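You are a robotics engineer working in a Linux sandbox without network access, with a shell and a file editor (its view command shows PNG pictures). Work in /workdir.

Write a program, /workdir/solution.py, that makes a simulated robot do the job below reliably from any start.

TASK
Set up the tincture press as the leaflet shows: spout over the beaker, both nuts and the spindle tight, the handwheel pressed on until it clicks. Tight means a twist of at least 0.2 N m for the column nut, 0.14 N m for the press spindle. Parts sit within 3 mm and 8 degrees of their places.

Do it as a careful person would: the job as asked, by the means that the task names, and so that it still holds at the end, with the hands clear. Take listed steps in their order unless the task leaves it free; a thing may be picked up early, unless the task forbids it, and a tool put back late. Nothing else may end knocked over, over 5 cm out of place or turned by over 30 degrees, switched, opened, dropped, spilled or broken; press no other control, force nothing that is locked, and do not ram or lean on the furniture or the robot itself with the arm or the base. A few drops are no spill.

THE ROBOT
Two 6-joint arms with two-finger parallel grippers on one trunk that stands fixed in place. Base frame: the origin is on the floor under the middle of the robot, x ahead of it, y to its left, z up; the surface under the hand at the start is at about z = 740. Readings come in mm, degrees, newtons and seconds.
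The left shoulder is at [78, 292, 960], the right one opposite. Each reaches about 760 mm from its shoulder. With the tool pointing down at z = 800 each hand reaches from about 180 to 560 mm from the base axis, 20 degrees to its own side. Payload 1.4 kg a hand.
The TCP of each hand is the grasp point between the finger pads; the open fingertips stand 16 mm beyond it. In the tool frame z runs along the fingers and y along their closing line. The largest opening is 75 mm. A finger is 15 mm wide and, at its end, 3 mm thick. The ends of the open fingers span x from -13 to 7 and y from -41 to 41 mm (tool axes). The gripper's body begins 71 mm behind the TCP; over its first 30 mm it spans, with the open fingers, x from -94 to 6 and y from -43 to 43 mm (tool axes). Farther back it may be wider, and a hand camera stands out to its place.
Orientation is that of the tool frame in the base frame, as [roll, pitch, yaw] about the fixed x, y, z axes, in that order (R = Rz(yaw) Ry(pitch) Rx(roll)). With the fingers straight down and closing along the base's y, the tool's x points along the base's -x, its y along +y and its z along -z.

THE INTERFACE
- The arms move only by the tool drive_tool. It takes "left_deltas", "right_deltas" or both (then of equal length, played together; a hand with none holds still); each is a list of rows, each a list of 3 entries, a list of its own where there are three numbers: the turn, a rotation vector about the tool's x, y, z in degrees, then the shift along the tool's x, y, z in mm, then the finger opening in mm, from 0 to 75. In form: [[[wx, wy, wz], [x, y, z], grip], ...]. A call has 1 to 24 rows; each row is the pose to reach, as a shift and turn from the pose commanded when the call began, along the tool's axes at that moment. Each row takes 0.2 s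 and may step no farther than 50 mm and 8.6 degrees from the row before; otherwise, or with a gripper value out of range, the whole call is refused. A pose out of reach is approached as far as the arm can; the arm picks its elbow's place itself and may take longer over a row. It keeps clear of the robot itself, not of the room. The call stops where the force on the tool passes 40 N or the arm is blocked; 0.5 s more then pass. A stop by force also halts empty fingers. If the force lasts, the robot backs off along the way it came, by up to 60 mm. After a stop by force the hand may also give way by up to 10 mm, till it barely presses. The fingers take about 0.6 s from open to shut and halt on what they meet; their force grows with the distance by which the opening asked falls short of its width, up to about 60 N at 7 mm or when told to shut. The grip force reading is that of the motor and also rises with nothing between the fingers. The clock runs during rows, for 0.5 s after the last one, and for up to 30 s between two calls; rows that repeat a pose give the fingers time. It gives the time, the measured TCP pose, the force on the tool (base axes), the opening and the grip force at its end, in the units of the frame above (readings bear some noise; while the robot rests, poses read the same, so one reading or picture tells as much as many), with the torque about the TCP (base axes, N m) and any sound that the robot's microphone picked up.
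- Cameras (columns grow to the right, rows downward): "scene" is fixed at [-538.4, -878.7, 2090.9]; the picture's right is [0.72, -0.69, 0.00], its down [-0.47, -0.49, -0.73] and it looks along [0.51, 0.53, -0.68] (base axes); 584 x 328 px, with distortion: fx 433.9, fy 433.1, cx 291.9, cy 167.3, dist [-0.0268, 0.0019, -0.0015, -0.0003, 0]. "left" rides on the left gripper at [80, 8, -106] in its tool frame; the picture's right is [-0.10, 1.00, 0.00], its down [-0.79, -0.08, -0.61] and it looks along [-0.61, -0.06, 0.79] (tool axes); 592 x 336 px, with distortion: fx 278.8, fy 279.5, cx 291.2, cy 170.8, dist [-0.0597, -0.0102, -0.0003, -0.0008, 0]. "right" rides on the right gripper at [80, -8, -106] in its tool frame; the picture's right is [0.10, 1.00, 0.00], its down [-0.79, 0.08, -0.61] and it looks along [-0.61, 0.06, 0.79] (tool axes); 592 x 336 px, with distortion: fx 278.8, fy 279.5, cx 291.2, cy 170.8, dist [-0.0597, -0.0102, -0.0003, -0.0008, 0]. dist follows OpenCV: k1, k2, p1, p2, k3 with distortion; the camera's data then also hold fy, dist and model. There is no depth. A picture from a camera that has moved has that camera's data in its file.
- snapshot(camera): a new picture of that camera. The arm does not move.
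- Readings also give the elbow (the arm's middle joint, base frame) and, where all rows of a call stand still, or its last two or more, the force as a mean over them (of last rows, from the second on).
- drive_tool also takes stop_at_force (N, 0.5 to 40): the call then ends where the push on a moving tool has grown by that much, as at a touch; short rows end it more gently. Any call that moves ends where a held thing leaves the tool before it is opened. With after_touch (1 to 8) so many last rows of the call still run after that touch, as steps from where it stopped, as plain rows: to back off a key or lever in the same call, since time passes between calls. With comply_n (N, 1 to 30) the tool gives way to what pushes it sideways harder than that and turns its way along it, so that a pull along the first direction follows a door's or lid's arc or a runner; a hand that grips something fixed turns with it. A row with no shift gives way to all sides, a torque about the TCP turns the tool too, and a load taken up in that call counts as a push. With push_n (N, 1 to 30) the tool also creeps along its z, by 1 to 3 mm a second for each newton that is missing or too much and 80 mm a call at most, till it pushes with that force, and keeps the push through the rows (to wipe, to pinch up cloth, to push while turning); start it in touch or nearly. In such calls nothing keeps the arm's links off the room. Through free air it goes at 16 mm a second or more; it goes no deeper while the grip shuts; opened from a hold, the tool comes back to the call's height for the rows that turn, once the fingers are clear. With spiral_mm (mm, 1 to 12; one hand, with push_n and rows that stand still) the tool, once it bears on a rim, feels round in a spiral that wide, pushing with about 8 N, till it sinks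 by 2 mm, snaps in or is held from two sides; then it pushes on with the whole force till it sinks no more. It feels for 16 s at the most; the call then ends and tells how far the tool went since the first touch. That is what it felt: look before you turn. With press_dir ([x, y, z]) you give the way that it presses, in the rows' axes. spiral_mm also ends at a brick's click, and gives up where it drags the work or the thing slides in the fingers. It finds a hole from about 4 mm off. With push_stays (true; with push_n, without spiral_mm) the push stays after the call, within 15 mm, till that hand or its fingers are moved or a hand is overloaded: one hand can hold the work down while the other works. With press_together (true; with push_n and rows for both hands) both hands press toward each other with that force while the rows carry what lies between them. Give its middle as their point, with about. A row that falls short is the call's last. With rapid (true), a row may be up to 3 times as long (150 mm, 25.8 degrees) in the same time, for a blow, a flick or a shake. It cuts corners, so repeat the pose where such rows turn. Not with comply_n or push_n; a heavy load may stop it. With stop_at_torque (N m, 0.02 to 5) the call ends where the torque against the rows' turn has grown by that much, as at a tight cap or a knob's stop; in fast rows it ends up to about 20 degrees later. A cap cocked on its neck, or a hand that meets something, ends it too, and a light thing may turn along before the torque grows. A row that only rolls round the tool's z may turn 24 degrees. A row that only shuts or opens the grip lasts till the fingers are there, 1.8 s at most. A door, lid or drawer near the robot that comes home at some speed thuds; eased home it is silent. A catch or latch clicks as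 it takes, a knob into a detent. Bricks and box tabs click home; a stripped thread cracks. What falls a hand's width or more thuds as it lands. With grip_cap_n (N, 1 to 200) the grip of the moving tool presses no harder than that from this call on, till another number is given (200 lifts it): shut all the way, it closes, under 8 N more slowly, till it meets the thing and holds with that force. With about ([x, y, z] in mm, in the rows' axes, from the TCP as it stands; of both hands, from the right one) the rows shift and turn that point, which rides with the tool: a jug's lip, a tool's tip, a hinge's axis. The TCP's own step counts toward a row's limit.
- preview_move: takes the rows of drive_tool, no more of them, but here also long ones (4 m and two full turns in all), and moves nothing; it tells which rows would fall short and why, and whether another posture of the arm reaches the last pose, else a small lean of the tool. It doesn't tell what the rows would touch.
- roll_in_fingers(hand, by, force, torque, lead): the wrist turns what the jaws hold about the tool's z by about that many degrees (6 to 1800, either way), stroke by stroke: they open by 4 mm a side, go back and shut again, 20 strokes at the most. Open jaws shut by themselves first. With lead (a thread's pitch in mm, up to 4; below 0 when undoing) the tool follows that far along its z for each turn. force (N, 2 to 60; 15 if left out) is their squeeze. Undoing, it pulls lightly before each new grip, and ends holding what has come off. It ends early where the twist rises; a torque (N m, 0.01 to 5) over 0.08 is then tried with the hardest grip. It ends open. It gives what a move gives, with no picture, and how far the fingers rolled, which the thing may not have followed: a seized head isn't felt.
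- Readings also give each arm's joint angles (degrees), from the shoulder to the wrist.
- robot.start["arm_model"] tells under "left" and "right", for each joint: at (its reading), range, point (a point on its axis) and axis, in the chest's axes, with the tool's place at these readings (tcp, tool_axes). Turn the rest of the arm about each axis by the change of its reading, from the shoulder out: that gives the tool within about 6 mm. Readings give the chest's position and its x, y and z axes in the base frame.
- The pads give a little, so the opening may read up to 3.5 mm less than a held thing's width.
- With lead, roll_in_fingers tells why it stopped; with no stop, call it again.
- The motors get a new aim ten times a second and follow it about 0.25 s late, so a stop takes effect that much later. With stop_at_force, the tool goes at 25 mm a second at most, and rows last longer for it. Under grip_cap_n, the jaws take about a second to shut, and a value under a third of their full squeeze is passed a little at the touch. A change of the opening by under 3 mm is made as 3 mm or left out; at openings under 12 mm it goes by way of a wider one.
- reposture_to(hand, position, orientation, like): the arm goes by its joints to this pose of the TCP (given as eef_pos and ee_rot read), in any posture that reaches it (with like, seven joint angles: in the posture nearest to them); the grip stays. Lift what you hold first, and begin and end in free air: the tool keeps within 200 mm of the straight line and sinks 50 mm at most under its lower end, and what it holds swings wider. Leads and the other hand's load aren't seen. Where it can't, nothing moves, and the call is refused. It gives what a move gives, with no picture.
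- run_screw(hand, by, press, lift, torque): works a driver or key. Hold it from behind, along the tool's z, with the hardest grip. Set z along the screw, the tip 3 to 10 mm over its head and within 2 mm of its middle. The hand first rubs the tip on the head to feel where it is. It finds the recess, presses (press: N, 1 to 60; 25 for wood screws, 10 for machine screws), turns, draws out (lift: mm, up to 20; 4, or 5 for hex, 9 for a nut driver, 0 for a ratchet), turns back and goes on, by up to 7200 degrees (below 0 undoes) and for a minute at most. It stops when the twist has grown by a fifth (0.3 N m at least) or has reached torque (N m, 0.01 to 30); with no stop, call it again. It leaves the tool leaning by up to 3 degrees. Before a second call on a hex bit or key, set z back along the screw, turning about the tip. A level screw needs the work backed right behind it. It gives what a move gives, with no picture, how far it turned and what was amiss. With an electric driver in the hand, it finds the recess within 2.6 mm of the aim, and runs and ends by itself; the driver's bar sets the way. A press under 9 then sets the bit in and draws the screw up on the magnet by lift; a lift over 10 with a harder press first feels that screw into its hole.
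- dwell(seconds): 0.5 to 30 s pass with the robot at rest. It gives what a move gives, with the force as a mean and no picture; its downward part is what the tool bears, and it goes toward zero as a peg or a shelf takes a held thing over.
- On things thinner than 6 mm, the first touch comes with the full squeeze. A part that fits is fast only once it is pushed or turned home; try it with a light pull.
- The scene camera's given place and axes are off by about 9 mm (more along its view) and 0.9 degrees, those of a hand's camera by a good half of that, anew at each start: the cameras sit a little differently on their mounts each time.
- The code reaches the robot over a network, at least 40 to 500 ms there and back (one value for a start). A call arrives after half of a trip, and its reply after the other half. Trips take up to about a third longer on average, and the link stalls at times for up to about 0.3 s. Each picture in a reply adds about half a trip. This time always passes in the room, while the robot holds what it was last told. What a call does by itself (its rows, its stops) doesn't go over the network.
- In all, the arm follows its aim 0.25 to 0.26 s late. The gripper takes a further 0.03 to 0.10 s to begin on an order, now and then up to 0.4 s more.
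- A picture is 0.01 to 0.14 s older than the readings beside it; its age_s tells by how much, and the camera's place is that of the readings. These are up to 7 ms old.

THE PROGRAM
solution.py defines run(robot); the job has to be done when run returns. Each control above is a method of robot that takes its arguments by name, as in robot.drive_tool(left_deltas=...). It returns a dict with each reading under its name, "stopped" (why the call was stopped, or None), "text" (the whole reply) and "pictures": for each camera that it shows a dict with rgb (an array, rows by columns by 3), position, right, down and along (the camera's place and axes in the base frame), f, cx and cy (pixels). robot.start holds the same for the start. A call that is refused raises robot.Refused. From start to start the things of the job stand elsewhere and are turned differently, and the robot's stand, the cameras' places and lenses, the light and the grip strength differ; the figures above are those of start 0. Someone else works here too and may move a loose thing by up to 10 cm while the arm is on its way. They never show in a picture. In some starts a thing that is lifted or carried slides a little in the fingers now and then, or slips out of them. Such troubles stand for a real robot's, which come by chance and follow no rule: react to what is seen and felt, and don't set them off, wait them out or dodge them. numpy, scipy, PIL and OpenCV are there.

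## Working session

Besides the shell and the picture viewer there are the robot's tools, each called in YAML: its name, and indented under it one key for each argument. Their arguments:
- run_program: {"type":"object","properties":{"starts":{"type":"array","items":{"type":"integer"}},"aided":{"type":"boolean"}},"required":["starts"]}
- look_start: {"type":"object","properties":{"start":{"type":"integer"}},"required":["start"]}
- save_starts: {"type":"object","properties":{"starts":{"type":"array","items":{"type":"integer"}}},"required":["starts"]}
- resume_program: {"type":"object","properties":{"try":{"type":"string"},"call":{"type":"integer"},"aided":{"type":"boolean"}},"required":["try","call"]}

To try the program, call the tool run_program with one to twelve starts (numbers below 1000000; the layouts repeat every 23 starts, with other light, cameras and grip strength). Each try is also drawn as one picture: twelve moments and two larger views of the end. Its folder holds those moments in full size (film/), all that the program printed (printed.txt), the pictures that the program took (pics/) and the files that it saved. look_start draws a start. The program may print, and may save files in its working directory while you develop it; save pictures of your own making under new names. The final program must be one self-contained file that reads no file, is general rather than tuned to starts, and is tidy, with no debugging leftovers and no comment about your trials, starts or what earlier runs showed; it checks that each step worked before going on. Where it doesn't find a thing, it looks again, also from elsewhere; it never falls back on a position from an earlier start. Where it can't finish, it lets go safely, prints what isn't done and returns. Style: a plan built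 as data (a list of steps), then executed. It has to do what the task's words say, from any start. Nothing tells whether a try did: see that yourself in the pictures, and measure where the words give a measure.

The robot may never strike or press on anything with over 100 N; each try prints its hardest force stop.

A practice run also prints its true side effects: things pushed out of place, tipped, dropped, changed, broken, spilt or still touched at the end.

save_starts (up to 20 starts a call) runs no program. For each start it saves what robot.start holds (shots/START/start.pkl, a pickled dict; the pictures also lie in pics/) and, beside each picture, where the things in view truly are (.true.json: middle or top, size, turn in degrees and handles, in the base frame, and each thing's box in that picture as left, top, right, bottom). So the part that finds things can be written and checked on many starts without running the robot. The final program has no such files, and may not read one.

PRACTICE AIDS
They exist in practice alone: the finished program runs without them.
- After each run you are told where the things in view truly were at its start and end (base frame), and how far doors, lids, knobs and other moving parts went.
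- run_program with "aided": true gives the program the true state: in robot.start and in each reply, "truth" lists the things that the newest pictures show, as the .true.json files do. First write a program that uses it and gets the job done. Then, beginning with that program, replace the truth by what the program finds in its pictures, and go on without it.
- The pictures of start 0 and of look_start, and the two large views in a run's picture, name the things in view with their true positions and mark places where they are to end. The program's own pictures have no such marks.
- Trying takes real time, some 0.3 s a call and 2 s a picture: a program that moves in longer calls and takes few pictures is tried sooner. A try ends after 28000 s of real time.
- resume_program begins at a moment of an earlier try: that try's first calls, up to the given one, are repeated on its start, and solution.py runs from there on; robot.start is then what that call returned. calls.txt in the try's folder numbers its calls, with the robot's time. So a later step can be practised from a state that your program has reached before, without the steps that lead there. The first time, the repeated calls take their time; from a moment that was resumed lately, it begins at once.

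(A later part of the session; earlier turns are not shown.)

```bash
cd /workdir; cat src/a_geometry.py src/b_shapes.py
```

```text
import contextlib
import functools
import itertools
import math
import re
from dataclasses import dataclass, field, replace

import cv2
import numpy as np
from scipy.linalg import block_diag
from scipy.optimize import least_squares
from scipy.spatial.transform import Rotation

# ---------------------------------------------------------------- geometry (mm, degrees)

TABLE = 740.0
UP = np.array([0.0, 0.0, 1.0])
DOWN = np.diag([-1.0, 1.0, -1.0])


def spin(axis, angle):
    """The turn round a coordinate axis. Like most helpers here, it also takes arrays."""
    a, i, j = np.radians(angle), (axis + 1) % 3, (axis + 2) % 3
    R = np.zeros(a.shape + (3, 3))
    R[..., axis, axis] = 1
    R[..., i, i] = R[..., j, j] = np.cos(a)
    R[..., j, i], R[..., i, j] = np.sin(a), -np.sin(a)
    return R


rot_x, rot_y, rot_z = (functools.partial(spin, axis) for axis in range(3))


def rot(vector):
    return cv2.Rodrigues(np.radians(np.asarray(vector, float)))[0]


def rotvec(R):
    return Rotation.from_matrix(R).as_rotvec(degrees=True)


def pose(R=np.eye(3), p=np.zeros(3)):
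    T = np.zeros(np.broadcast_shapes(R.shape[:-2], np.shape(p)[:-1]) + (4, 4))
    T[..., :3, :3], T[..., :3, 3], T[..., 3, 3] = R, p, 1
    return T


def inverse(T):
    return np.linalg.inv(T)


def apply(T, points):
    if np.ndim(points) == 1:
        return T[..., :3, :3] @ points + T[..., :3, 3]
    return points @ np.swapaxes(T[..., :3, :3], -1, -2) + T[..., None, :3, 3]


def shifted(T, by):
    return pose(T[..., :3, :3], T[..., :3, 3] + by)


def raised(T, by):
    return shifted(T, np.multiply.outer(by, UP))


def turned(T, angle, about):
    """T after a turn round the vertical through a point."""
    R = rot_z(angle)
    return pose(R, about - (R @ about[..., None])[..., 0]) @ T


def between(A, B, t):
    return pose(A[:3, :3] @ rot(rotvec(A[:3, :3].T @ B[:3, :3]) * t), A[:3, 3] * (1 - t) + B[:3, 3] * t)


def on_table(x, y, yaw=0.0):
    return pose(rot_z(yaw), [x, y, TABLE])


def hand_pose(p, yaw, pitch):
    """The fingers close level and point `pitch` off straight down, towards `yaw`."""
    return pose(rot_z(yaw) @ rot_y(np.negative(pitch)) @ DOWN, p)


def wrap(angle, period=360.0):
    return (angle + period / 2) % period - period / 2


def bearing(v):
    return np.degrees(np.arctan2(v[..., 1], v[..., 0]))


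def heading(angle):
    return rot_z(angle)[..., 0]


def yaw_of(T):
    return bearing(T[..., :3, 0])


def tilt_of(T):
    return np.degrees(np.arccos(np.clip(T[..., 2, 2], -1, 1)))


def norm(v):
    return np.sqrt(np.square(v).sum(-1))


def unit(v):
    return v / (norm(v)[..., None] + 1e-9)


def grid(*axes):
    return np.stack(np.meshgrid(*axes, indexing="ij"), -1).reshape(-1, len(axes))


def span(half, step):
    n = int(half / step + 1e-6)
    return np.arange(-n, n + 1) * step


def best_of(costs):
    return np.unravel_index(costs.argmin(), costs.shape)


# ---------------------------------------------------------------- arm kinematics

SIGN = {"left": 1, "right": -1}
LOW = np.array([-148.0, -88, 2, -88, 2, -118])
HIGH = np.array([173.0, 118, 175, 88, 178, 118])
UPPER_ARM, FOREARM, WRIST = 264.0, np.array([245.0, 0, 60]), 74.0
HAND = np.array([44.0, 0, 166.3])


def shoulder(side):
    return np.array([60.0, 300.0 * SIGN[side], 960.0])


def chain(side, q):
    """A point on each joint's axis, the axes, and the tool's pose."""
    s = SIGN[side]
    A1 = rot_z(-s * q[..., 0])
    A2 = A1 @ rot_y(q[..., 1])
    A3 = A2 @ rot_y(q[..., 2] - 90)
    A4 = A3 @ rot_y(q[..., 3] - 90)
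    A5 = A4 @ rot_x(s * (q[..., 4] - 90))
    R = A5 @ rot_z(s * q[..., 5]) @ DOWN
    p2 = shoulder(side) + 20 * A1[..., 0]
    p3 = p2 + UPPER_ARM * A2[..., 2]
    p4 = p3 + A3 @ FOREARM
    p5 = p4 - WRIST * A4[..., 2]
    axes = [-s * A1[..., 2], A1[..., 1], A1[..., 1], A1[..., 1], s * A4[..., 0], s * A5[..., 2]]
    return np.stack([p2 - 20 * A1[..., 0], p2, p3, p4, p5, p5], -2), np.stack(axes, -2), pose(R, p5 + R @ HAND)


def forward(side, q):
    return chain(side, q)[2]


def solve(side, T):
    """The joint angles for a tool pose. Where it is too far away, the elbow comes out stretched."""
    s = SIGN[side]
    w = T[..., :3, 3] - T[..., :3, :3] @ HAND - shoulder(side)
    azimuth = bearing(w)
    M = rot_z(-azimuth) @ T[..., :3, :3] @ DOWN
    lean = np.arctan2(M[..., 0, 2], M[..., 2, 2])
    swing = np.arcsin(np.clip(-M[..., 1, 2], -1, 1))
    roll = np.arctan2(M[..., 1, 0], M[..., 1, 1])
    r, z = norm(w[..., :2]) - 20 + WRIST * np.sin(lean), w[..., 2] + WRIST * np.cos(lean)
    fore = norm(FOREARM)
    bend = np.arccos(np.clip((r * r + z * z - UPPER_ARM ** 2 - fore ** 2) / (2 * UPPER_ARM * fore), -1, 1))
    q2 = np.degrees(np.arctan2(r, z) - np.arctan2(fore * np.sin(bend), UPPER_ARM + fore * np.cos(bend)))
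    q3 = np.degrees(bend + math.atan2(FOREARM[2], FOREARM[0]))
    return np.stack([-s * azimuth, q2, q3, np.degrees(lean) + 180 - q2 - q3,
                     90 + s * np.degrees(swing), s * np.degrees(roll)], -1)


def slack(q):
    """How many degrees the joints are from their limits and the elbow from being stretched."""
    return np.minimum(np.minimum(q - LOW, HIGH - q).min(-1), 0.6 * (q[..., 2] - 24))


def twists(side, q, about):
    """Per degree of each joint: the shift of a point riding on the tool, and the tool's turn."""
    points, axes, _ = chain(side, q)
    return np.vstack([np.radians(np.cross(axes, about - points)).T, axes.T])


# ---------------------------------------------------------------- shapes of the parts

def circle(r, z, at, step):
    n = max(10, int(2 * math.pi * r / step))
    a = (np.arange(n) + 0.5) * 2 * math.pi / n
    return (np.c_[at[0] + r * np.cos(a), at[1] + r * np.sin(a), np.full(n, z)],
            np.c_[-np.sin(a), np.cos(a), np.zeros(n)])


def segment(a, b, step):
    a, b = np.asarray(a, float), np.asarray(b, float)
    n = max(2, int(norm(b - a) / step))
    return a + (b - a) * ((np.arange(n) + 0.5) / n)[:, None], np.tile((b - a) / norm(b - a), (n, 1))


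@dataclass
class Drum:
    """A cylinder along the part's z. `shows` names its plain edges: top, bottom, sides."""
    r: float
    z0: float
    z1: float
    shows: str = "tbs"
    at: tuple = (0.0, 0.0)
    hollow: bool = False
    wire = False

    def edges(self, eye, step):
        found = [circle(self.r, z, self.at, step) for z, key in ((self.z1, "t"), (self.z0, "b")) if key in self.shows]
        if "s" in self.shows:
            away = eye[:2] - self.at
            half = math.degrees(math.acos(min(1.0, self.r / max(norm(away), 1e-6))))
            for angle in (bearing(away) - half, bearing(away) + half):
                foot = np.r_[self.at, 0.0] + self.r * heading(angle)
                found.append(segment(foot + self.z0 * UP, foot + self.z1 * UP, step))
        return found

    def hides(self, points, rays, near):
        o = points[:, :2] - self.at
        a, b = (rays[:, :2] ** 2).sum(1), (o * rays[:, :2]).sum(1)
        disc = b * b - a * ((o * o).sum(1) - (self.r - 0.3) ** 2)
        root = np.sqrt(np.maximum(disc, 0))
        enter, leave = (-b - root) / a, (-b + root) / a
        za, zb = (self.z0 + 0.3 - points[:, 2]) / rays[:, 2], (self.z1 - 0.3 - points[:, 2]) / rays[:, 2]
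        low, high = np.maximum(np.minimum(za, zb), near), np.minimum(np.maximum(za, zb), 1)
        if self.hollow:
            return (disc > 0) & (((enter > low) & (enter < high)) | ((leave > low) & (leave < high)))
        return (disc > 0) & (np.maximum(enter, low) < np.minimum(leave, high))

    def distance(self, points):
        radial = norm(points[:, :2] - self.at) - self.r
        if self.hollow:
            radial = np.abs(radial + 0.7) - 0.7
        axial = np.maximum(self.z0 - points[:, 2], points[:, 2] - self.z1)
        return np.hypot(np.maximum(radial, 0), np.maximum(axial, 0)) + np.minimum(np.maximum(radial, axial), 0)

    def skin(self):
        return [circle(self.r, z, self.at, 8)[0] for z in np.linspace(self.z0, self.z1, 2 + int((self.z1 - self.z0) / 20))]

    def corners(self):
        return grid([self.at[0] - self.r, self.at[0] + self.r], [self.at[1] - self.r, self.at[1] + self.r],
                    [self.z0, self.z1])


@dataclass
class Box:
    low: tuple
    high: tuple
    shows: bool = True
    wire = False

    def edges(self, eye, step):
        pairs = itertools.combinations(self.corners(), 2) if self.shows else ()
        return [segment(a, b, step) for a, b in pairs if np.count_nonzero(a != b) == 1]

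    def hides(self, points, rays, near):
        a, b = (np.add(self.low, 0.3) - points) / rays, (np.subtract(self.high, 0.3) - points) / rays
        return np.maximum(np.minimum(a, b).max(1), near) < np.minimum(np.maximum(a, b).min(1), 1)

    def distance(self, points):
        out = np.maximum(self.low - points, points - self.high)
        return norm(np.maximum(out, 0)) + np.minimum(out.max(1), 0)

    def skin(self):
        return [self.corners()] + [points for points, _ in Box(self.low, self.high).edges(None, 10)]

    def corners(self):
        return grid(*zip(self.low, self.high))


@dataclass
class Ring:
    """A circle drawn on a part: the edge of a hole, or the middle of a thin wire."""
    r: float
    z: float
    at: tuple = (0.0, 0.0)
    wire: bool = False
    near_half: bool = False

    def edges(self, eye, step):
        points, directions = circle(self.r, self.z, self.at, min(step, self.r / 3))
        seen = ((points[:, :2] - self.at) * (eye - points)[:, :2]).sum(1) > (0 if self.near_half else -np.inf)
        return [(points[seen], directions[seen])]


@dataclass
class Line:
    a: tuple
    b: tuple
    wire: bool = False

    def edges(self, eye, step):
        return [segment(self.a, self.b, step)]


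class Shape:
    def __init__(self, *pieces, step=3.0):
        self.pieces, self.step = pieces, step
        self.solids = [p for p in pieces if isinstance(p, (Drum, Box))]
        corners = np.vstack([p.corners() for p in self.solids])
        self.low, self.high = corners.min(0), corners.max(0)
        self.middle = (self.low + self.high) / 2
        self.radius = norm(self.high - self.low) / 2
        self.height = self.high[2]
        self.skin = np.vstack([points for solid in self.solids for points in solid.skin()])

    def outline(self, eye):
        """Points on the edges as seen from `eye`, their directions, and which are wires."""
        found = [(p, d, np.full(len(p), piece.wire)) for piece in self.pieces for p, d in piece.edges(eye, self.step)]
        return tuple(np.concatenate(column) for column in zip(*found))

    def hides(self, eye, points):
        rays = eye - points
        rays[np.abs(rays) < 1e-6] = 1e-6
        near = 1 / norm(rays)
        return np.any([solid.hides(points, rays, near) for solid in self.solids], axis=0)

    def distance(self, points):
        return np.min([solid.distance(points) for solid in self.solids], axis=0)


PEDESTAL = (0.0, 22.0)
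BEAKER_RING = (0.0, -45.5)
COLUMNS = ((72.0, 22.0), (-72.0, 22.0))
BOARD_TOP, PEDESTAL_TOP, COLUMN_TOP, STUD_TOP = 18.0, 64.0, 178.5, 205.0
SPOUT = Shape(Box((-7, -62, 5), (7, -38, 6.5), False), Line((-6.3, -61.8, 5.7), (6.3, -61.8, 5.7), True),
              *[line for x in (-6.3, 6.3) for line in (
                  Line((x, -38, 13.8), (x, -61.8, 13.8), True), Line((x, -61.8, 13.8), (x, -61.8, 5), True),
                  Line((1.1 * x, -38, 5), (1.1 * x, -61.8, 5)))], step=2.0)

SHAPES = {
    "base": Shape(Box((-100, -78, 0), (100, 78, BOARD_TOP)), Drum(42, BOARD_TOP, PEDESTAL_TOP, "bs", PEDESTAL),
                  Ring(40.5, 65.6, PEDESTAL, True), Ring(23.1, 19.9, BEAKER_RING, True),
                  *[piece for at in COLUMNS for piece in (
                      Drum(12.4, BOARD_TOP, 23.7, "t", at), Drum(7.7, 26, COLUMN_TOP, "ts", at),
                      Drum(3.9, COLUMN_TOP, STUD_TOP, "ts", at))], step=4.0),
    "beaker": Shape(Drum(20, 0, 39.6, "bs", hollow=True), Ring(20, 31.9), Ring(20, 35.7), step=2.5),
    "pan": Shape(Drum(38, 0, 22, "s", hollow=True), Ring(38, 0, near_half=True), Ring(36.7, 1.6),
                 Ring(37.4, 21.6, wire=True), *SPOUT.pieces, step=2.5),
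    "plate": Shape(Drum(26.3, 0.3, 10, "tb"), Ring(3.8, 9.7)),
    "basket": Shape(Drum(29, 0, 70, "bs", hollow=True), Ring(28.4, 70, wire=True)),
    "herb": Shape(Drum(23.7, 1, 47), Ring(24, 24, wire=True, near_half=True)),
    "piston": Shape(Drum(26.4, 0, 12), Drum(10.8, 12, 29.5, "ts")),
    "block": Shape(Drum(22, 0, 24), Ring(7.6, 24)),
    "bar": Shape(Box((-88, -15, 0), (88, 15, 17.8)), Drum(13.8, 17.8, 22, "tb"), Ring(8.2, 22),
                 Ring(4.3, 17.8, (72, 0)), Ring(4.3, 17.8, (-72, 0))),
    "nut": Shape(Drum(13.9, 4, 14), Drum(8.5, 0, 4, ""), Ring(4.0, 14), step=2.0),
    "spindle": Shape(Drum(5.7, 0, 23.4, "bs"), Drum(6.3, 23.4, 60.7, "s"), Drum(12.8, 60.7, 74.3),
                     Drum(3.9, 74.3, 85.2, "ts"), step=2.0),
    "wheel": Shape(Drum(28.5, 5.8, 18), Drum(12, 0, 5.8, "")),
    "rest": Shape(Box((-32, -32, 0), (32, 32, 34)), Ring(7, 34)),
}


def lying(kind, x, y, yaw=0.0):
    """The pose of a part that lies on the table by itself."""
    flat = pose(rot_y(-83.3) @ rot_z(180), [42, 0, 5.7]) if kind == "spindle" else pose()
    return on_table(x, y, yaw) @ flat


# Straight edges of the left gripper's fingers with the jaws shut; the right one is its mirror image.
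FINGER_EDGES = np.array([
    [-8.36, -0.12, 13.25, -43.27, -1.68, -27.13], [7.11, -2.64, 12.95, 6.61, -7.1, -9.8],
    [7.1, -8.47, -15.53, 6.92, -22.85, -49.58], [3.0, -24.25, -62.44, -10.0, -24.28, -62.4],
    [-7.64, 0.12, 12.42, -36.09, 1.47, -20.13], [7.04, 3.04, 13.08, 6.91, 6.75, -7.13],
    [7.08, 7.59, -12.45, 6.64, 20.31, -41.87], [5.44, 24.47, -50.0, 4.77, 25.06, -63.89]])
FINGER_DARK_SIDE = np.array([1, -1, -1, -1, -1, 1, 1, 1])
FINGER_HULLS = (
    [[7, 0, 16], [-8, 0, 16], [7, 3, 16], [7, 7, -10], [-29, 0, -10], [-29, 4, -10]],
    [[7, 7, -10], [7, 0, -10], [-29, 0, -10], [7, 24, -47], [6, 25, -66], [-62, 0, -42], [-56, 25, -56],
     [-62, 0, -66], [6, 0, -66]],
    [[-62, 0, -42], [-95, 0, -53], [-95, 0, -66], [-95, 25, -66], [-95, 25, -56], [-56, 25, -56], [-56, 25, -66]])


def gripper_hulls(side, opening):
    """Convex pieces of the gripper, in the tool's frame."""
    half = opening / 2
    hulls = [(np.array(hull, float) + [0, half, 0]) * [1, way, 1] for hull in FINGER_HULLS for way in (1, -1)]
    hulls.append(grid([-10, 7], [half - 33, half + 20], [-76, -65]) * [1, SIGN[side], 1])
    hulls.append(grid([-94, 6], [-43, 43], [-92, -75]))
    return hulls


@functools.lru_cache(maxsize=None)
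def gripper_balls(side, opening):
    """The gripper as balls (x, y, z, radius in the tool's frame), with a margin that grows away from the tips."""
    points = np.vstack([np.linspace(a, b, 2 + int(norm(a - b) / 5)) for hull in gripper_hulls(side, opening)[:6]
                        for a, b in itertools.combinations(hull, 2)])
    cells = np.floor(points / np.where(points[:, 2:] > -12, [6, 3, 6], [13, 9, 13]))
    points = points[np.unique(cells, axis=0, return_index=True)[1]]
    fingers = np.c_[points, np.interp(-points[:, 2], [0, 60], [0, 6])]
    rails = np.c_[grid(np.linspace(-84, -4, 4), [-32, 0, 32], [-80]), np.full(12, 21)]
    return np.vstack([fingers, rails, [[-44, 0, -112, 42], [-44, 0, -140, 42], [-44, 0, -170, 46], [5, 0, -120, 20],
                                       [30, 0, -120, 20], [56, 0, -120, 20], [84, 8 * SIGN[side], -117, 32]]])


def arm_balls(side, q, opening):
    """Middles and radii of balls that cover an arm, for each of the postures."""
    points, _, tool = chain(side, q)
    hand = gripper_balls(side, round(opening))
    links = [np.linspace(points[..., k, :], points[..., k + 1, :], n, axis=-2) for k, n in ((1, 6), (2, 7), (3, 2))]
    radii = np.r_[0, np.full(5, 60), np.full(7, 52), np.full(2, 48), hand[:, 3]]
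    return np.concatenate(links + [apply(tool, hand[:, :3])], -2), radii


BODY = Shape(Box((-80, -450, 850), (162, 450, 895)), Box((-80, -450, TABLE), (140, 450, 850)),
             *[Drum(58, 895, 1050, at=shoulder(side)[:2]) for side in SIGN])
```

```bash
cd /workdir; cat src/e_arms.py src/h_scout.py
```

```text
# ---------------------------------------------------------------- the arms

STICTION = np.array([0.5, 1.2, 1.05, 1.15, 0.78, 0.72])
DRAG = np.array([0.25, 0.7, 0.65, 0.7, 0.5, 0.5])
SAG = np.array([0, 0.15, 0.15, 0, 0, 0])
STIFFNESS = np.radians([80.0, 80, 80, 10, 10, 10])
ROWS = 24


class Setback(Exception):
    """A step did not turn out as meant."""


class Stop(Setback):
    """The robot ended a move early."""


class Link:
    """The robot, with a count of the clicks that it has heard."""

    def __init__(self, robot):
        self.robot, self.start, self.clicks = robot, robot.start, 0

    def call(self, name, **arguments):
        try:
            reply = getattr(self.robot, name)(**arguments)
        except self.robot.Refused as refusal:
            raise Setback(f"{name} was refused: {refusal}") from None
        self.clicks += bool(re.search("heard.*(snap|click)", reply["text"]))
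        return reply


def read_joints(reply, side):
    R = Rotation.from_euler("xyz", reply[side + "_ee_rot"], degrees=True).as_matrix()
    return solve(side, pose(R, reply[side + "_eef_pos"]))


def row_length(A, B, shift, turn):
    angle = np.degrees(np.arccos(np.clip(((A[..., :3, :3] * B[..., :3, :3]).sum((-1, -2)) - 1) / 2, -1, 1)))
    return np.maximum(norm(A[..., :3, 3] - B[..., :3, 3]) / shift, angle / turn)


class Arm:
    """One arm. Poses given to it are true ones; it allows for its joints' offsets and friction."""

    def __init__(self, robot, side, belief):
        self.robot, self.side, self.belief = robot, side, belief
        self.offset, self.droop = np.zeros(6), np.zeros(6)
        self.stance = Stance(self, read_joints(robot.start, side), robot.start[side + "_opening"])
        self.aim, self.grip = self.stance.joints, 75.0
        self.nominal = inverse(self.stance.tool()) @ picture_pose(robot.start["pictures"][side])
        self.mount = Mount(self.nominal)
        self.other = self.held = self.table_tone = None
        belief.reset(self, offset_prior(side))
        belief.reset(self.stance, PLAY)
        belief.reset(self.mount, (0.5, 0.5, 0.7, 0.3, 0.3, 0.3))

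    def nudge(self, step):
        self.offset = self.offset + step

    @property
    def pose(self):
        return self.stance.tool()

    @property
    def joints(self):
        return self.stance.joints

    @property
    def opening(self):
        return self.stance.opening

    @property
    def sag(self):
        """How far the joints rest beyond their aims, under the arm's weight and its load's."""
        if self.held is None:
            return SAG + self.droop
        middle = apply(self.held.local, self.held.shape.middle)
        return SAG + self.droop + self.strain(self.joints, middle, -UP * HANDLING[self.held.kind].weight)

    @property
    def friction(self):
        """The shoulder's friction grows with the reach."""
        reach = norm(self.pose[:2, 3] - shoulder(self.side)[:2])
        return np.array([1, 0.55 + reach / 900, 1, 1, 1, 1])

    @property
    def strayed(self):
        """By how many degrees a joint is farther from its aim than friction accounts for."""
        return (np.abs(self.aim + self.sag - self.joints) - STICTION * self.friction).max()

    def take_in(self, reply):
        old, self.stance = self.stance, Stance(self, read_joints(reply, self.side), reply[self.side + "_opening"])
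        self.belief.follow(old, self.stance)

    def joints_for(self, T):
        q = solve(self.side, T)
        if np.min(slack(q)) < -5:
            raise Setback("a pose is out of reach")
        return q - self.offset - self.stance.play

    def regain(self, q):
        """Gives the arm a known aim; the last one is lost after a stop, and where the robot shuns its own body."""
        T = forward(self.side, q)
        self.take_in(self.robot.call(
            "reposture_to", hand=self.side, position=T[:3, 3].tolist(),
            orientation=Rotation.from_matrix(T[:3, :3]).as_euler("xyz", degrees=True).tolist()))
        self.aim, self.droop = q, np.zeros(6)

    def pace(self, waypoints, shift=45.0, turn=8.0):
        """Joint angles row by row along waypoints, easing in and out."""
        fine = np.vstack([waypoints[0]] + [np.linspace(a, b, 2 + int(np.abs(b - a).max() / 3))[1:]
                                           for a, b in zip(waypoints, waypoints[1:])])
        poses = forward(self.side, fine)
        covered = np.r_[0, np.cumsum(row_length(poses[:-1], poses[1:], shift, turn) + 1e-6)]
        steps = np.ones(math.ceil(covered[-1]) + (covered[-1] > 2))
        if covered[-1] > 2:
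            steps[[0, -1]] = 0.5
        marks = np.cumsum(steps) / steps.sum() * covered[-1]
        return list(np.array([np.interp(marks, covered, column) for column in fine.T]).T)

    def line(self, poses, shift=20.0, turn=8.0):
        """Rows that take the tool along straight lines through the poses."""
        path = [self.pose]
        for B in poses:
            A, n = path[-1], 1 + int(row_length(path[-1], B, 15, 4))
            path += [between(A, B, (k + 1) / n) for k in range(n)]
        return self.pace(self.joints_for(np.array(path)), shift, turn)

    def led(self, rows):
        """Rows whose aims lead each moving joint by its friction."""
        rates = np.diff([self.joints] + rows, axis=0)
        return list(rows - self.sag + DRAG * self.friction * np.clip(rates / 0.15, -1, 1))

    def shaken(self, q, size=1.6, rows=12):
        """Rows that shake the joints less and less, so that friction holds none of them off its aim."""
        swings = np.linspace(size, 0.7, rows) * np.cos(np.arange(rows) * math.pi / 2)
        return list(q - self.sag + np.outer(np.r_[swings, 0], STICTION * self.friction * [1, 1, -1, 1, 1, 1]))

    def strain(self, q, tip, force):
        """How far the aim must lie beyond the soft joints for a point of the tool to give a force (N)."""
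        J = twists(self.side, q + self.offset, apply(forward(self.side, q + self.offset), tip))
        return np.degrees(J[:3]).T @ force / 1000 / STIFFNESS

    def run(self, rows, grips=None, **options):
        """Plays rows of joint angles, with an opening for each or one for all."""
        drive({self: (rows, grips)}, **options)

    def glide(self, *poses, speed=20.0, grip=None):
        rows = self.led(self.line(poses, speed))
        self.run(rows + rows[-1:], grip)

    def settle(self, *poses, speed=20.0, size=1.6, grip=None):
        """Goes to a pose in free air as exactly as the arm can, and learns how it droops there."""
        for _ in range(2):
            rows = self.line(poses, speed)
            self.run(self.led(rows) + self.shaken(rows[-1], size), grip)
            miss = self.joints - rows[-1]
            if np.abs(miss).max() < 0.65:
                self.droop = np.clip(self.droop + 0.5 * miss, -0.5, 0.5)
                return
            self.regain(self.joints)
        if np.abs(miss).max() > 1.2:
            raise Setback("something holds the arm back")

    def bear(self, poses, tip, force, speed=4.0, shake=0.0, turn=8.0, **options):
        """Goes through poses while a point of the tool gives a force; at the end it may shake."""
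        rows = [q + self.strain(q, tip, force) for q in self.line(poses, speed, turn)]
        led = self.led(rows)
        self.run(led + (self.shaken(rows[-1], shake) if shake else led[-1:]), **options)

    def relax(self):
        """Takes the strain off the joints where they stand."""
        self.run(list(np.linspace(self.aim, self.joints - self.sag, 3)[1:]))

    def jaws(self, opening, rows=4, **options):
        self.run([self.aim] * rows, opening, **options)

    def look(self):
        picture = self.robot.call("snapshot", camera=self.side)["pictures"][self.side]
        self.stance.joints = solve(self.side, picture_pose(picture) @ inverse(self.nominal))
        view = View(picture, self.stance)
        view.cover_robot(self.other.stance)
        return view


def drive(moves, free=False, **options):
    """Plays rows for one arm or both. In a free move they are to meet nothing."""
    plans = {}
    for arm, (rows, grips) in moves.items():
        grips = np.broadcast_to(arm.grip if grips is None else grips, len(rows))
        plan, last = [], arm.aim
        for q, grip in zip(rows, grips):
            q = np.clip(q, LOW + 0.3, HIGH - 0.3)
            n = max(1, math.ceil(row_length(forward(arm.side, last), forward(arm.side, q), 49, 8.5)))
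            n += n > 1
            plan += [(last + (q - last) * (k + 1) / n, float(np.clip(grip, 0, 75))) for k in range(n)]
            last = q
        plans[arm] = plan
    count = max(map(len, plans.values()))
    for first in range(0, count, ROWS):
        deltas = {}
        for arm, plan in plans.items():
            part = (plan + plan[-1:] * (count - len(plan)))[first:first + ROWS]
            back = inverse(forward(arm.side, arm.aim))
            steps = [(back @ forward(arm.side, q), grip) for q, grip in part]
            deltas[arm.side + "_deltas"] = [[rotvec(D[:3, :3]).tolist(), D[:3, 3].tolist(), grip] for D, grip in steps]
            arm.aim, arm.grip = part[-1]
        reply = arm.robot.call("drive_tool", **deltas, **options)
        for arm in plans:
            arm.take_in(reply)
        if reply["stopped"]:
            for arm in plans:
                arm.aim = arm.joints
            raise Stop(reply["stopped"])
        if free and any(arm.strayed > 2.5 for arm in plans):
            for arm in plans:
                arm.regain(arm.joints)
            raise Setback("something holds the arm back")


# ---------------------------------------------------------------- looking and getting about

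# Pairs of hand poses (x, y, yaw, pitch) from which the two cameras see all of the table between them.
LOOKOUTS = (((337, 460, -30, 0), (337, -140, -30, 0)), ((380, 300, -35, 3), (380, -380, -60, 8)),
            ((330, 380, -5, 12), (340, -330, -28, 12)), ((260, 330, 10, 0), (280, -340, 0, 0)),
            ((337, 140, 25, 0), (337, -460, 30, 0)))
SEARCH_POINTS = grid([290.0, 470, 650], span(500, 200), [TABLE + 10])


class Scout:
    """Keeps track of where things are, and takes the arms past them."""

    def __init__(self, robot):
        self.belief, self.link = Belief(), Link(robot)
        self.things, self.room = self.belief.things, Room(self.belief.things)
        self.arms = [Arm(self.link, side, self.belief) for side in SIGN]
        self.arms[0].other, self.arms[1].other = self.arms[::-1]
        self.parts = [Thing(kind, pose()) for kind in TONES for _ in range(2 if kind == "nut" else 1)]
        self.base, self.views = self.part("base"), []

    def part(self, kind):
        return next(thing for thing in self.parts if thing.kind == kind)

    def see(self, arms, *wanted, guesses=None):
        """Takes pictures and updates the wanted things, then whatever else shows well. Guesses are for the last."""
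        self.views = [arm.look() for arm in arms]
        for thing in self.things:
            thing.support = 0.0
        for view in self.views:
            for thing in dict.fromkeys(wanted):
                tried = guesses if thing is wanted[-1] and thing.support < 0.4 else None
                thing.support = max(thing.support, self.belief.match(view, thing, 0.4, tried))
            for thing in self.things:
                if thing not in wanted and norm(thing.middle - view.camera()[:3, 3]) < 420:
                    thing.support = max(thing.support, self.belief.match(view, thing, 0.65))
        return all(thing.support >= 0.4 for thing in wanted)

    def travel(self, arm, goal, opening=None):
        """Takes the arm to a pose or a posture along a free path."""
        q = solve(arm.side, goal) if goal.ndim == 2 else goal
        if slack(q) < -5:
            raise Setback("a pose is out of reach")
        path = self.room.route(arm, q, arm.opening if opening is None else max(opening, arm.opening))
        arm.droop = np.zeros(6)
        rows = arm.led(arm.pace(path - arm.offset - arm.stance.play))
        arm.run(rows + rows[-1:], opening)

    def park(self, arm):
        """Takes the arm up and aside, out of the other one's way."""
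        angles = SIGN[arm.side] * np.array([20.0, 45, 70, 0])
        q = solve(arm.side, hand_pose(shoulder(arm.side) + 200 * heading(angles) + 70 * UP, angles, 10))
        q = q[np.minimum(self.room.margins(arm, q, 75), 30).argmax()]
        if norm(q - arm.joints) > 15:
            self.travel(arm, q)

    def withdraw(self, arm, distance):
        """Draws the hand back from what it is near, as far as the arm's reach allows."""
        ways = [way(arm.pose, share * distance) for share in (1, 0.7, 0.4) for way in (backed_off, raised)]
        for T in ways:
            if slack(solve(arm.side, T)) > -2:
                return arm.glide(T, speed=10)
        rows = arm.led(arm.pace(np.array([arm.joints, arm.joints - [0, distance / 7, 0, 0, 0, 0]]), 10))
        arm.run(rows + rows[-1:])

    def survey(self):
        """Looks over the table, learns the cameras' places and the arms' errors, and finds the parts."""
        for arm in self.arms:
            x, y, z = arm.pose[:3, 3]
            arm.regain(solve(arm.side, hand_pose([x, y, max(z, 995)], 0, 8 if z < 1010 else 15)))
        views = []
        for pair in LOOKOUTS:
            goals = [solve(arm.side, hand_pose([x, y, 1000], yaw, pitch)) for arm, (x, y, yaw, pitch) in zip(self.arms, pair)]
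            drive({arm: (arm.pace(np.array([arm.aim, q])) + [q], 75) for arm, q in zip(self.arms, goals)})
            views += [arm.look() for arm in self.arms]
        for k, arm in enumerate(self.arms):
            arm.mount.local = find_mount(views[k::2], arm.nominal)
            for view, beside in zip(views[k::2], views[1 - k::2]):
                view.cover_robot(beside.stance)
            arm.table_tone = table_tone(views[k::2])
        line_up(self.belief, views, LANDMARKS, 110)
        line_up(self.belief, views, LANDMARKS + ("nut",), 35)
        with self.belief.recalling(views):
            unclear = [thing for thing in self.parts if not pick_out(self.belief, views, thing, IN_REACH)[0]]
        for arm in self.arms:
            self.belief.loosen(arm, np.full(6, 0.3))
        for thing in unclear:
            if self.base in self.things:
                self.room.mark_free()
            self.search(thing, views, IN_REACH)
        if self.base not in self.things:
            raise Setback("the base is nowhere to be seen")
        self.room.mark_free()

    def search(self, thing, views, allowed):
        """Looks for a part in some pictures, then more closely at likely places, then all over the table."""
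        views, examined, last_seen = list(views), [], thing.middle if thing in self.things else np.zeros(3)
        everywhere = list(SEARCH_POINTS[np.argsort(norm(SEARCH_POINTS - last_seen))])
        while True:
            with self.belief.recalling(views):
                found, likely = pick_out(self.belief, views, thing, allowed if len(examined) < 2 else IN_REACH)
            if found:
                return True
            points = [point for point in likely[:2] + [last_seen] * (thing in self.things) + everywhere
                      if all(norm(point - other) > 70 for other in examined)]
            if not points or len(examined) > 16:
                return False
            examined.append(points[0])
            views += self.examine(points[0], 230 + 1.2 * thing.shape.radius)

    def examine(self, point, distance):
        """A picture of a point from above, if an arm can get one."""
        for arm in sorted(self.arms, key=lambda arm: reach_of(arm.side, point)):
            if arm.held is None and reach_of(arm.side, point) < 800:
                self.park(arm.other)
                q = self.room.vantage(arm, point + grid([-25, 25], [-25, 25], [0]), [35, 52, 66],
                                      distance * np.array([1, 1.2, 1.5]))
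                if q is not None:
                    self.travel(arm, q, 75)
                    self.see([arm])
                    return self.views
        return []

    def confirm(self, arm, thing):
        """Looks whether a part, and those beside it, still lie where they did. Tells whether all of them do."""
        before, stance = thing.pose, arm.stance
        if thing.parent is not None:
            return self.see([arm], self.base, thing) or thing.support >= 0.4
        self.belief.loosen(thing, doubt_on_table(thing.kind, 4))
        self.see([arm])
        view, unmoved = self.views[0], True
        for other in self.room.standing(thing):
            whole = len(other.shape.outline(apply(inverse(other.pose), view.camera()[:3, 3]))[0])
            if (other.support < 0.35 and norm(other.middle - thing.middle) < 200
                    and len(view.outline(other, self.things)[0]) > 0.45 * whole):
                was = other.middle
                pick_out(self.belief, [view], other, norm(CELLS - was[:2]) < 130)
                unmoved &= norm(other.middle - was) < 15
        if not self.search(thing, [view], norm(CELLS - thing.middle[:2]) < 130):
            raise Setback(f"the {thing.kind} is nowhere to be seen")
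        return unmoved and arm.stance is stance and row_length(before, thing.pose, 15, 15) < 1
```

```bash
cd /workdir; cat src/c_vision.py src/d_belief.py
```

```text
# ---------------------------------------------------------------- pictures

def picture_pose(picture):
    return pose(np.c_[picture["right"], picture["down"], picture["along"]], picture["position"])


def screw_motion(x):
    return pose(rot(x[3:]), x[:3])


@dataclass(eq=False)
class Stance:
    """An arm at rest: its joints as read, and by how much they truly differ just now."""
    arm: object
    joints: np.ndarray
    opening: float
    play: np.ndarray = field(default_factory=lambda: np.zeros(6))

    def nudge(self, step):
        self.play = self.play + step

    def true_joints(self):
        return self.joints + self.arm.offset + self.play

    def tool(self):
        return forward(self.arm.side, self.true_joints())

    def hulls(self):
        """Convex pieces of the arm's links and of its hand, in the base frame."""
        points, _, tool = chain(self.arm.side, self.true_joints())
        cube = grid(*[(-1.0, 1.0)] * 3)
        links = [np.vstack([a + cube * r, b + cube * r]) for a, b, r in zip(points[1:4], points[2:5], (56, 44, 36))]
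        own = gripper_hulls(self.arm.side, self.opening) + [grid([-76, -12], [-32, 32], [-190, -90]),
                                                            grid([-20, 98], [-22, 22], [-136, -100])]
        return links, [apply(tool, hull) for hull in own]


@dataclass(eq=False)
class Mount:
    """A camera's pose on its gripper."""
    local: np.ndarray

    def nudge(self, step):
        self.local = self.local @ screw_motion(step)


@dataclass(eq=False)
class Thing:
    """A part. `local` is its pose on its parent: the table (None), another thing, or an arm."""
    kind: str
    local: np.ndarray
    parent: object = None
    support: float = 0.0

    def nudge(self, step):
        self.local = self.local @ pose(p=self.shape.middle) @ screw_motion(step) @ pose(p=-self.shape.middle)

    @property
    def shape(self):
        return SHAPES[self.kind]

    @property
    def pose(self):
        return self.local if self.parent is None else self.parent.pose @ self.local

    @property
    def position(self):
        return self.pose[:3, 3]

    @property
    def middle(self):
        return apply(self.pose, self.shape.middle)

    @property
    def skin(self):
        return apply(self.pose, self.shape.skin)


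class View:
    """A picture from a hand's camera."""

    def __init__(self, picture, stance):
        self.stance, self.arm, self.rgb = stance, stance.arm, picture["rgb"]
        self.image = cv2.GaussianBlur(self.rgb.astype(np.float32), (0, 0), 0.6)
        self.focal = np.array([picture["f"], picture.get("fy", picture["f"])])
        self.centre = np.array([picture["cx"], picture["cy"]])
        self.lens = picture.get("dist", [0.0] * 5)
        self.size = np.array(self.rgb.shape[1::-1])
        self.covered = np.zeros(self.rgb.shape[:2], np.uint8)
        self.edge_maps = {}

    def camera(self):
        return self.stance.tool() @ self.arm.mount.local

    def project(self, points):
        """Pixels of points given in the camera's frame."""
        z = np.maximum(points[..., 2], 1.0)
        x, y = points[..., 0] / z, points[..., 1] / z
        r = np.minimum(x * x + y * y, 2.4)
        k1, k2, p1, p2, k3 = self.lens
        gain = 1 + r * (k1 + r * (k2 + r * k3))
        return np.stack([x * gain + 2 * p1 * x * y + p2 * (r + 2 * x * x),
                         y * gain + p1 * (r + 2 * y * y) + 2 * p2 * x * y], -1) * self.focal + self.centre

    def pixels(self, points):
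        return self.project(apply(inverse(self.camera()), points))

    def cover_robot(self, other):
        """Marks what the gripper and the arms hide."""
        self.covered[:] = 0
        to_camera = inverse(self.camera())
        hulls = [apply(self.stance.tool(), hull) for hull in gripper_hulls(self.arm.side, self.stance.opening)]
        hulls += self.stance.hulls()[0][:1] + sum(other.hulls(), [])
        hulls += [grid([100, 162], [y, y + 50], [850, 895]) for y in range(-450, 450, 50)]
        for hull in hulls:
            points = apply(to_camera, hull)
            ahead, behind = points[points[:, 2] > 10, None], points[points[:, 2] <= 10]
            if len(ahead):
                cuts = behind + (ahead - behind) * (10 - behind[:, 2:]) / (ahead - behind)[..., 2:]
                corners = self.project(np.vstack([*ahead, *cuts])).round().astype(np.int32)
                cv2.fillConvexPoly(self.covered, cv2.convexHull(corners), 1)
        self.covered = cv2.dilate(self.covered, np.ones((7, 7), np.uint8))

    def depths(self, things):
        """Per pixel, about how far away it shows a tall piece of one of the things."""
        depth = np.full(self.covered.shape, 9999, np.float32)
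        for thing in things:
            for solid in thing.shape.solids:
                world = apply(thing.pose, np.vstack(solid.skin()))
                points = apply(inverse(self.camera()), world)
                if world[:, 2].max() > TABLE + 45 and points[:, 2].min() > 10:
                    cv2.fillConvexPoly(depth, cv2.convexHull(self.project(points).astype(np.int32)), norm(points).mean())
        return cv2.erode(depth, np.ones((9, 9), np.uint8))

    def index(self, uv):
        ij = np.clip(uv + 0.5, 0, self.size - 1).astype(int)
        return ij[..., 1], ij[..., 0]

    def shows(self, uv):
        return (uv > 3).all(-1) & (uv < self.size - 4).all(-1) & (self.covered[self.index(uv)] == 0)

    def sample(self, uv, image=None):
        image = self.image if image is None else image
        found = cv2.remap(image, uv.reshape(len(uv), -1, 2).astype(np.float32), None, cv2.INTER_LINEAR,
                          borderMode=cv2.BORDER_REPLICATE)
        return found.reshape(uv.shape[:-1] + image.shape[2:])

    def linearise(self, to_camera, points, directions):
        """Pixels of edge points, the edges' normals, and how the pixels move with the points."""
        local = apply(to_camera, points)
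        uv = self.project(local)
        moves = (self.project(local[:, None] + 0.05 * to_camera[:3, :3].T) - uv[:, None]) / 0.05
        along = unit(np.einsum("nik,ni->nk", moves, directions))
        return uv, along[:, ::-1] * [1, -1], moves

    def find_edges(self, uv, normals, wire, reach):
        """How far along its normal each edge lies from where it is expected, and how clear it is."""
        steps = np.arange(-reach - 2, reach + 2.01, 0.5)
        along = normals[:, ::-1] * [1, -1]
        profile = self.sample(uv[:, None, None] + steps[:, None, None] * normals[:, None, None]
                              + np.array([-1.5, 0, 1.5])[:, None] * along[:, None, None]).mean(2)
        step_edge = norm(profile[:, 5:-3] - profile[:, 3:-5])
        line = 0.6 * norm(profile[:, 4:-4] - (profile[:, 8:] + profile[:, :-8]) / 2)
        strength, steps = np.where(wire[:, None], line, step_edge), steps[4:-4]
        peak = np.zeros(strength.shape, bool)
        peak[:, 1:-1] = (strength[:, 1:-1] >= strength[:, :-2]) & (strength[:, 1:-1] > strength[:, 2:])
        best = np.clip((np.sqrt(strength) * peak * np.exp(-(steps / reach) ** 2)).argmax(1), 1, len(steps) - 2)
        rows = np.arange(len(best))
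        a, b, c = strength[rows, best - 1], strength[rows, best], strength[rows, best + 1]
        shift = steps[best] + 0.25 * (a - c) / np.minimum(a - 2 * b + c, -1e-6) * peak[rows, best]
        return shift, np.clip((b / (3 + 0.05 * profile.mean((1, 2))) - 0.7) / 1.5, 0, 1) * peak[rows, best]

    def edge_score(self, uv, normals, blur):
        """How much the picture looks like an edge with that normal near those pixels, up to 1."""
        if blur not in self.edge_maps:
            smooth = cv2.GaussianBlur(self.image, (0, 0), 0.7)
            level = 8 * (2 + 0.04 * cv2.GaussianBlur(smooth.mean(2), (0, 0), 3))
            gx, gy = cv2.Sobel(smooth, -1, 1, 0), cv2.Sobel(smooth, -1, 0, 1)
            xx, xy, yy = ((a * b).sum(2) / level ** 2 for a, b in ((gx, gx), (gx, gy), (gy, gy)))
            power = [xx * c * c + 2 * xy * c * s + yy * s * s for c, s, _ in heading(np.arange(8) * 22.5).tolist()]
            maps = np.array([p / (1 + p) for p in power], np.float32)
            maps = (maps - 0.8 * np.roll(maps, 4, 0)) * (self.covered == 0)
            maps = np.array([cv2.GaussianBlur(m, (0, 0), blur) for m in maps])
            maps[:, [0, -1]] = maps[:, :, [0, -1]] = 0
            self.edge_maps[blur] = (maps * 120).astype(np.int8)
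        sector = np.round(np.arctan2(normals[..., 1], normals[..., 0]) * 8 / math.pi).astype(int) % 8
        return self.edge_maps[blur][(sector, *self.index(uv))] / np.float32(120)

    def in_sight(self, points, things):
        """Which of some points that lie close together the picture shows, unhidden by the things."""
        camera = self.camera()
        eye, local = camera[:3, 3], apply(inverse(camera), points)
        seen = (local[:, 2] > 30) & self.shows(self.project(local))
        sight, size = points.mean(0) - eye, norm(points - points.mean(0)).max()
        for thing in things:
            to_thing = thing.middle - eye
            aside = norm(to_thing - sight * np.clip(to_thing @ sight / (sight @ sight), 0, 1))
            if seen.any() and aside < size + thing.shape.radius:
                to_local = inverse(thing.pose)
                seen[seen] = ~thing.shape.hides(apply(to_local, eye), apply(to_local, points[seen]))
        return seen

    def outline(self, thing, others=()):
        """The edges of a thing that this view should show, in the thing's own frame."""
        T = thing.pose
        points, directions, wire = thing.shape.outline(apply(inverse(T), self.camera()[:3, 3]))
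        seen = self.in_sight(apply(T, points), dict.fromkeys([thing, *others]))
        return points[seen], directions[seen], wire[seen]


def find_mount(views, nominal):
    """Where the camera truly sits on the gripper, from the outline of the fingers."""
    side = views[0].arm.side
    mirror = [1, SIGN[side], 1]

    def finger_points(view):
        lines = [(line.reshape(2, 3) + [0, np.sign(line[4]) * view.stance.opening / 2, 0]) * mirror
                 for line in FINGER_EDGES]
        return (np.concatenate(c) for c in zip(*[segment(a, b, norm(b - a) / 14.5) for a, b in lines]))

    def mount(x):
        return pose(rot(x[3:]) @ nominal[:3, :3], nominal[:3, 3] + x[:3])

    shifts = grid(span(14, 1), span(10, 1), span(14, 1))
    score = np.zeros(len(shifts))
    for view in views[:3]:
        points, directions = (column[::2] for column in finger_points(view))
        normals = view.linearise(inverse(nominal), points, directions)[1]
        uv = view.project(apply(inverse(nominal), points - shifts[:, None]))
        grey = np.log(view.image.mean(2) + 15)
        contrast = view.sample(uv + 2 * normals, grey) - view.sample(uv - 2 * normals, grey)
        score += np.clip(contrast * SIGN[side] * np.repeat(FINGER_DARK_SIDE, 7), -0.6, 0.6).mean(1)
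    x = np.r_[shifts[score.argmax()], 0, 0, 0]
    prior = np.array([5, 4, 5, 0.3, 0.3, 0.3]) ** -2.0
    for reach in (4, 3, 2, 2, 2):
        H, b = np.diag(prior), -prior * x
        for view in views:
            points, directions = finger_points(view)
            uv, normals, moves = view.linearise(inverse(mount(x)), points, directions)
            shift, clear = view.find_edges(uv, normals, np.zeros(len(uv), bool), reach)
            slope = np.einsum("nik,nk->ni", moves, normals)
            J = -np.c_[slope, np.radians(np.cross(points - mount(x)[:3, 3], slope))]
            weight = clear * view.shows(uv) / (1 + (shift / (0.2 * reach)) ** 2) * 8 / len(views)
            H, b = H + J.T @ (J * weight[:, None]), b + J.T @ (weight * shift)
        x = x + np.linalg.solve(H, b)
    return mount(x)


# ---------------------------------------------------------------- what is known, and how well

PLAY = np.array([0.22, 0.2, 0.25, 0.3, 0.35, 0.25])


def doubt_on_table(kind, size):
    """The spread of a part's pose, in mm and degrees along its own axes, where it lies on the table."""
    return size * np.array([0.1, 1, 1, 1, 0.1, 0.1] if kind == "spindle" else [1, 1, 0.01, 0.01, 0.01, 0.8])


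def offset_prior(side):
    """The joints' true angles differ from the readings in ways that turn the hand more than they shift it."""
    q = np.array([0.0, 16, 82, 82, 90, 0])
    J = twists(side, q, forward(side, q)[:3, 3]) / np.array([3, 3, 3, 2, 1.7, 3])[:, None]
    return inverse(J.T @ J)


def frame_twists(T, origin, about):
    """Per mm and degree along a frame's own axes: the shift of a point riding on it, and its turn."""
    R = T[:3, :3]
    return np.block([[R, np.radians(np.cross(R.T, about - origin)).T], [0 * R, R]])


class Belief:
    """A Kalman filter over the arms' errors and the things' poses, with six unknowns for each."""

    def __init__(self):
        self.keys, self.P, self.things = [], np.zeros((0, 0)), []

    def block(self, key):
        first = 6 * self.keys.index(key)
        return slice(first, first + 6)

    def reset(self, key, spread):
        """Starts afresh on a key, with a covariance or six standard deviations."""
        self.forget(key)
        self.keys.append(key)
        self.P = block_diag(self.P, spread if np.ndim(spread) == 2 else np.diag(np.square(spread)))

    def forget(self, key):
        if key in self.keys:
            self.P = np.delete(np.delete(self.P, self.block(key), 0), self.block(key), 1)
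            self.keys.remove(key)

    def loosen(self, key, spread, kept=1.0):
        block = self.block(key)
        self.P[block] *= kept
        self.P[:, block] *= kept
        self.P[block, block] += np.diag(np.square(spread))

    def follow(self, old, new):
        """The play in an arm's joints changes as it moves."""
        moved = norm(new.joints - old.joints)
        kept = math.exp(-moved / 60) * (1 - 0.3 * min(moved, 1))
        new.play = old.play * kept
        self.keys[self.keys.index(old)] = new
        self.loosen(new, PLAY * math.sqrt(1 - kept ** 2), kept)

    def put(self, thing, parent, local, spread):
        thing.parent, thing.local = parent, local
        self.reset(thing, spread)
        if thing not in self.things:
            self.things.append(thing)

    @contextlib.contextmanager
    def recalling(self, views):
        """Lets pictures be used that were taken from earlier stances."""
        earlier = {view.stance for view in views} - set(self.keys)
        for stance in earlier:
            self.reset(stance, PLAY)
        yield
        for stance in earlier:
            self.forget(stance)

    def saved(self, *more):
        return self.P.copy(), self.keys[:], self.things[:], [(key, dict(vars(key))) for key in (*self.keys, *more)]

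    def restore(self, saved):
        P, self.keys[:], self.things[:], states = saved
        self.P = P.copy()
        for key, state in states:
            vars(key).update(state)

    def nudge(self, step):
        for key, part in zip(self.keys, step.reshape(-1, 6)):
            key.nudge(part)

    def influence(self, owner, about):
        """How each unknown shifts and turns a thing, a view or a stance at a point."""
        M = np.zeros((6, len(self.P)))
        if isinstance(owner, Thing):
            M[:, self.block(owner)] = frame_twists(owner.pose, owner.middle, about)
            M += self.influence(getattr(owner.parent, "stance", owner.parent), about)
        elif isinstance(owner, View):
            M[:, self.block(owner.arm.mount)] = frame_twists(owner.camera(), owner.camera()[:3, 3], about)
            M += self.influence(owner.stance, about)
        elif owner is not None:
            M[:, self.block(owner)] = M[:, self.block(owner.arm)] = twists(owner.arm.side, owner.true_joints(), about)
        return M

    def relation(self, view, thing):
        return self.influence(thing, thing.middle) - self.influence(view, thing.middle)

    def seek(self, view, thing, budget):
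        """The likeliest change of the unknowns that brings the thing's outline near edges, and its score."""
        points, directions, _ = view.outline(thing, self.things)
        if len(points) < 14:
            return 0.0, np.zeros(len(self.P))
        T, every, M = thing.pose, 1 + len(points) // 130, self.relation(view, thing)
        world = apply(T, points[::every])
        uv, normals, moves = view.linearise(inverse(view.camera()), world, directions[::every] @ T[:3, :3].T)
        moves = np.concatenate([moves, np.radians(np.cross((world - thing.middle)[..., None], moves, axis=1))], 1)
        root = np.linalg.cholesky(M @ self.P @ M.T + np.diag([0.3, 0.3, 0.3, 0.01, 0.01, 0.01]))
        _, sizes, axes = np.linalg.svd(np.einsum("nik,nk->ni", moves, normals) @ root, full_matrices=False)
        reach, step = 3.5 * sizes / math.sqrt(len(uv)), 1.0
        while np.prod(1 + 2 * np.floor(reach / step)) > budget:
            step *= 1.1
        trials = grid(*[span(3.5, 3.5 * step / r) for r in reach + 1e-9])
        trials = trials[norm(trials) < 4.5]
        motions = (trials @ axes @ root.T).astype(np.float32)
        shifts = np.tensordot(motions, moves.astype(np.float32), (1, 1))
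        score = view.edge_score(uv.astype(np.float32) + shifts, normals, 1.0 if step < 1.7 else 2.0).mean(1)
        score *= 1 - 0.012 * np.square(trials).sum(1)
        return score.max(), self.P @ M.T @ np.linalg.solve(root @ root.T, motions[score.argmax()])

    def match(self, view, thing, needed=0.4, guesses=None):
        """Lays the thing's outline on a picture's edges. Keeps the result where enough of it is met; tells how much."""
        before, tried = thing.local, []
        for thing.local in [before] if guesses is None else guesses:
            tried.append((*self.seek(view, thing, 12000 if guesses is None else 3000), thing.local))
        score, x, thing.local = max(tried, key=lambda entry: entry[0])
        if score <= 0:
            thing.local = before
            return 0.0
        self.nudge(x)
        for k, reach in enumerate((3, 3, 2, 2)):
            if k in (0, 2):
                outline = view.outline(thing, self.things)
            if len(outline[0]) < 8:
                support = 0.0
                break
            H, b, met = self.evidence(view, thing, *outline, reach)
            M = self.relation(view, thing)
            gain = self.P @ M.T @ inverse(np.eye(6) + H @ M @ self.P @ M.T)
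            step = gain @ (b + H @ M @ x) - x
            self.nudge(step)
            x += step
            support = met / max(len(outline[0]), 24)
        if support < needed:
            self.nudge(-x)
            thing.local = before
        else:
            P = self.P - gain @ H @ M @ self.P
            self.P = (P + P.T) / 2
        return support

    def find_spout(self, views, pan, reach, likely=0.0):
        """Turns the pan to where the pictures show its spout; where they don't, to the likeliest hidden place."""
        turns = span(reach, 1.0)
        points, directions, _ = SPOUT.outline(None)
        T = pan.pose @ pose(rot_z(turns))
        points, directions = apply(T, points).reshape(-1, 3), (directions @ T[:, :3, :3].swapaxes(1, 2)).reshape(-1, 3)
        score = -np.sqrt(np.abs(wrap(turns - likely))) / 8
        for view in views:
            uv, normals, moves = view.linearise(inverse(view.camera()), points, directions)
            merit = (view.edge_score(uv, normals, 1.0) - 0.12) * view.in_sight(points, self.things)
            score += merit.reshape(len(turns), -1).sum(1) * min(norm(moves).mean(), 1)
        pan.local = pan.local @ pose(rot_z(turns[score.argmax()]))
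        return score.max() > 4

    def let_slip(self, thing, amount=1.0):
        """A held thing may have slid, mostly up or down, and swung between the pads."""
        B = inverse(frame_twists(thing.local, apply(thing.local, thing.shape.middle), np.zeros(3)))
        up, block = np.r_[thing.parent.pose[2, :3], 0, 0, 0], self.block(thing)
        spread = np.diag(np.square([0.25, 0.1, 0.25, 0.3, 1.5, 0.3])) + 0.3 * np.outer(up, up)
        self.P[block, block] += amount ** 2 * B @ spread @ B.T

    @staticmethod
    def evidence(view, thing, points, directions, wire, reach):
        """What a picture's edges say about a shift and turn of the thing, allowing for flaws of its model."""
        T, about, camera = thing.pose, thing.middle, view.camera()
        world = apply(T, points)
        uv, normals, moves = view.linearise(inverse(camera), world, directions @ T[:3, :3].T)
        shift, clear = view.find_edges(uv, normals, wire, reach)
        slope = np.einsum("nik,nk->ni", moves, normals)
        J = np.c_[slope, np.radians(np.cross(world - about, slope))]
        weight = clear / (1 + (shift / (0.3 * reach)) ** 2) * 3 / math.sqrt(1 + len(points) / 60)
        H, b = J.T @ (J * weight[:, None]), J.T @ (weight * shift)
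        sight = about - camera[:3, 3]
        blur = 0.1 + 0.0004 * norm(sight)
        flaws = block_diag(blur ** 2 * np.eye(3) + np.outer(sight, sight) * (0.4 / thing.shape.radius) ** 2,
                           (40 * blur / thing.shape.radius) ** 2 * np.eye(3))
        damping = inverse(np.eye(6) + H @ flaws)
        return damping @ H, damping @ b, np.count_nonzero((clear > 0.2) & (np.abs(shift) < 1.2))
```

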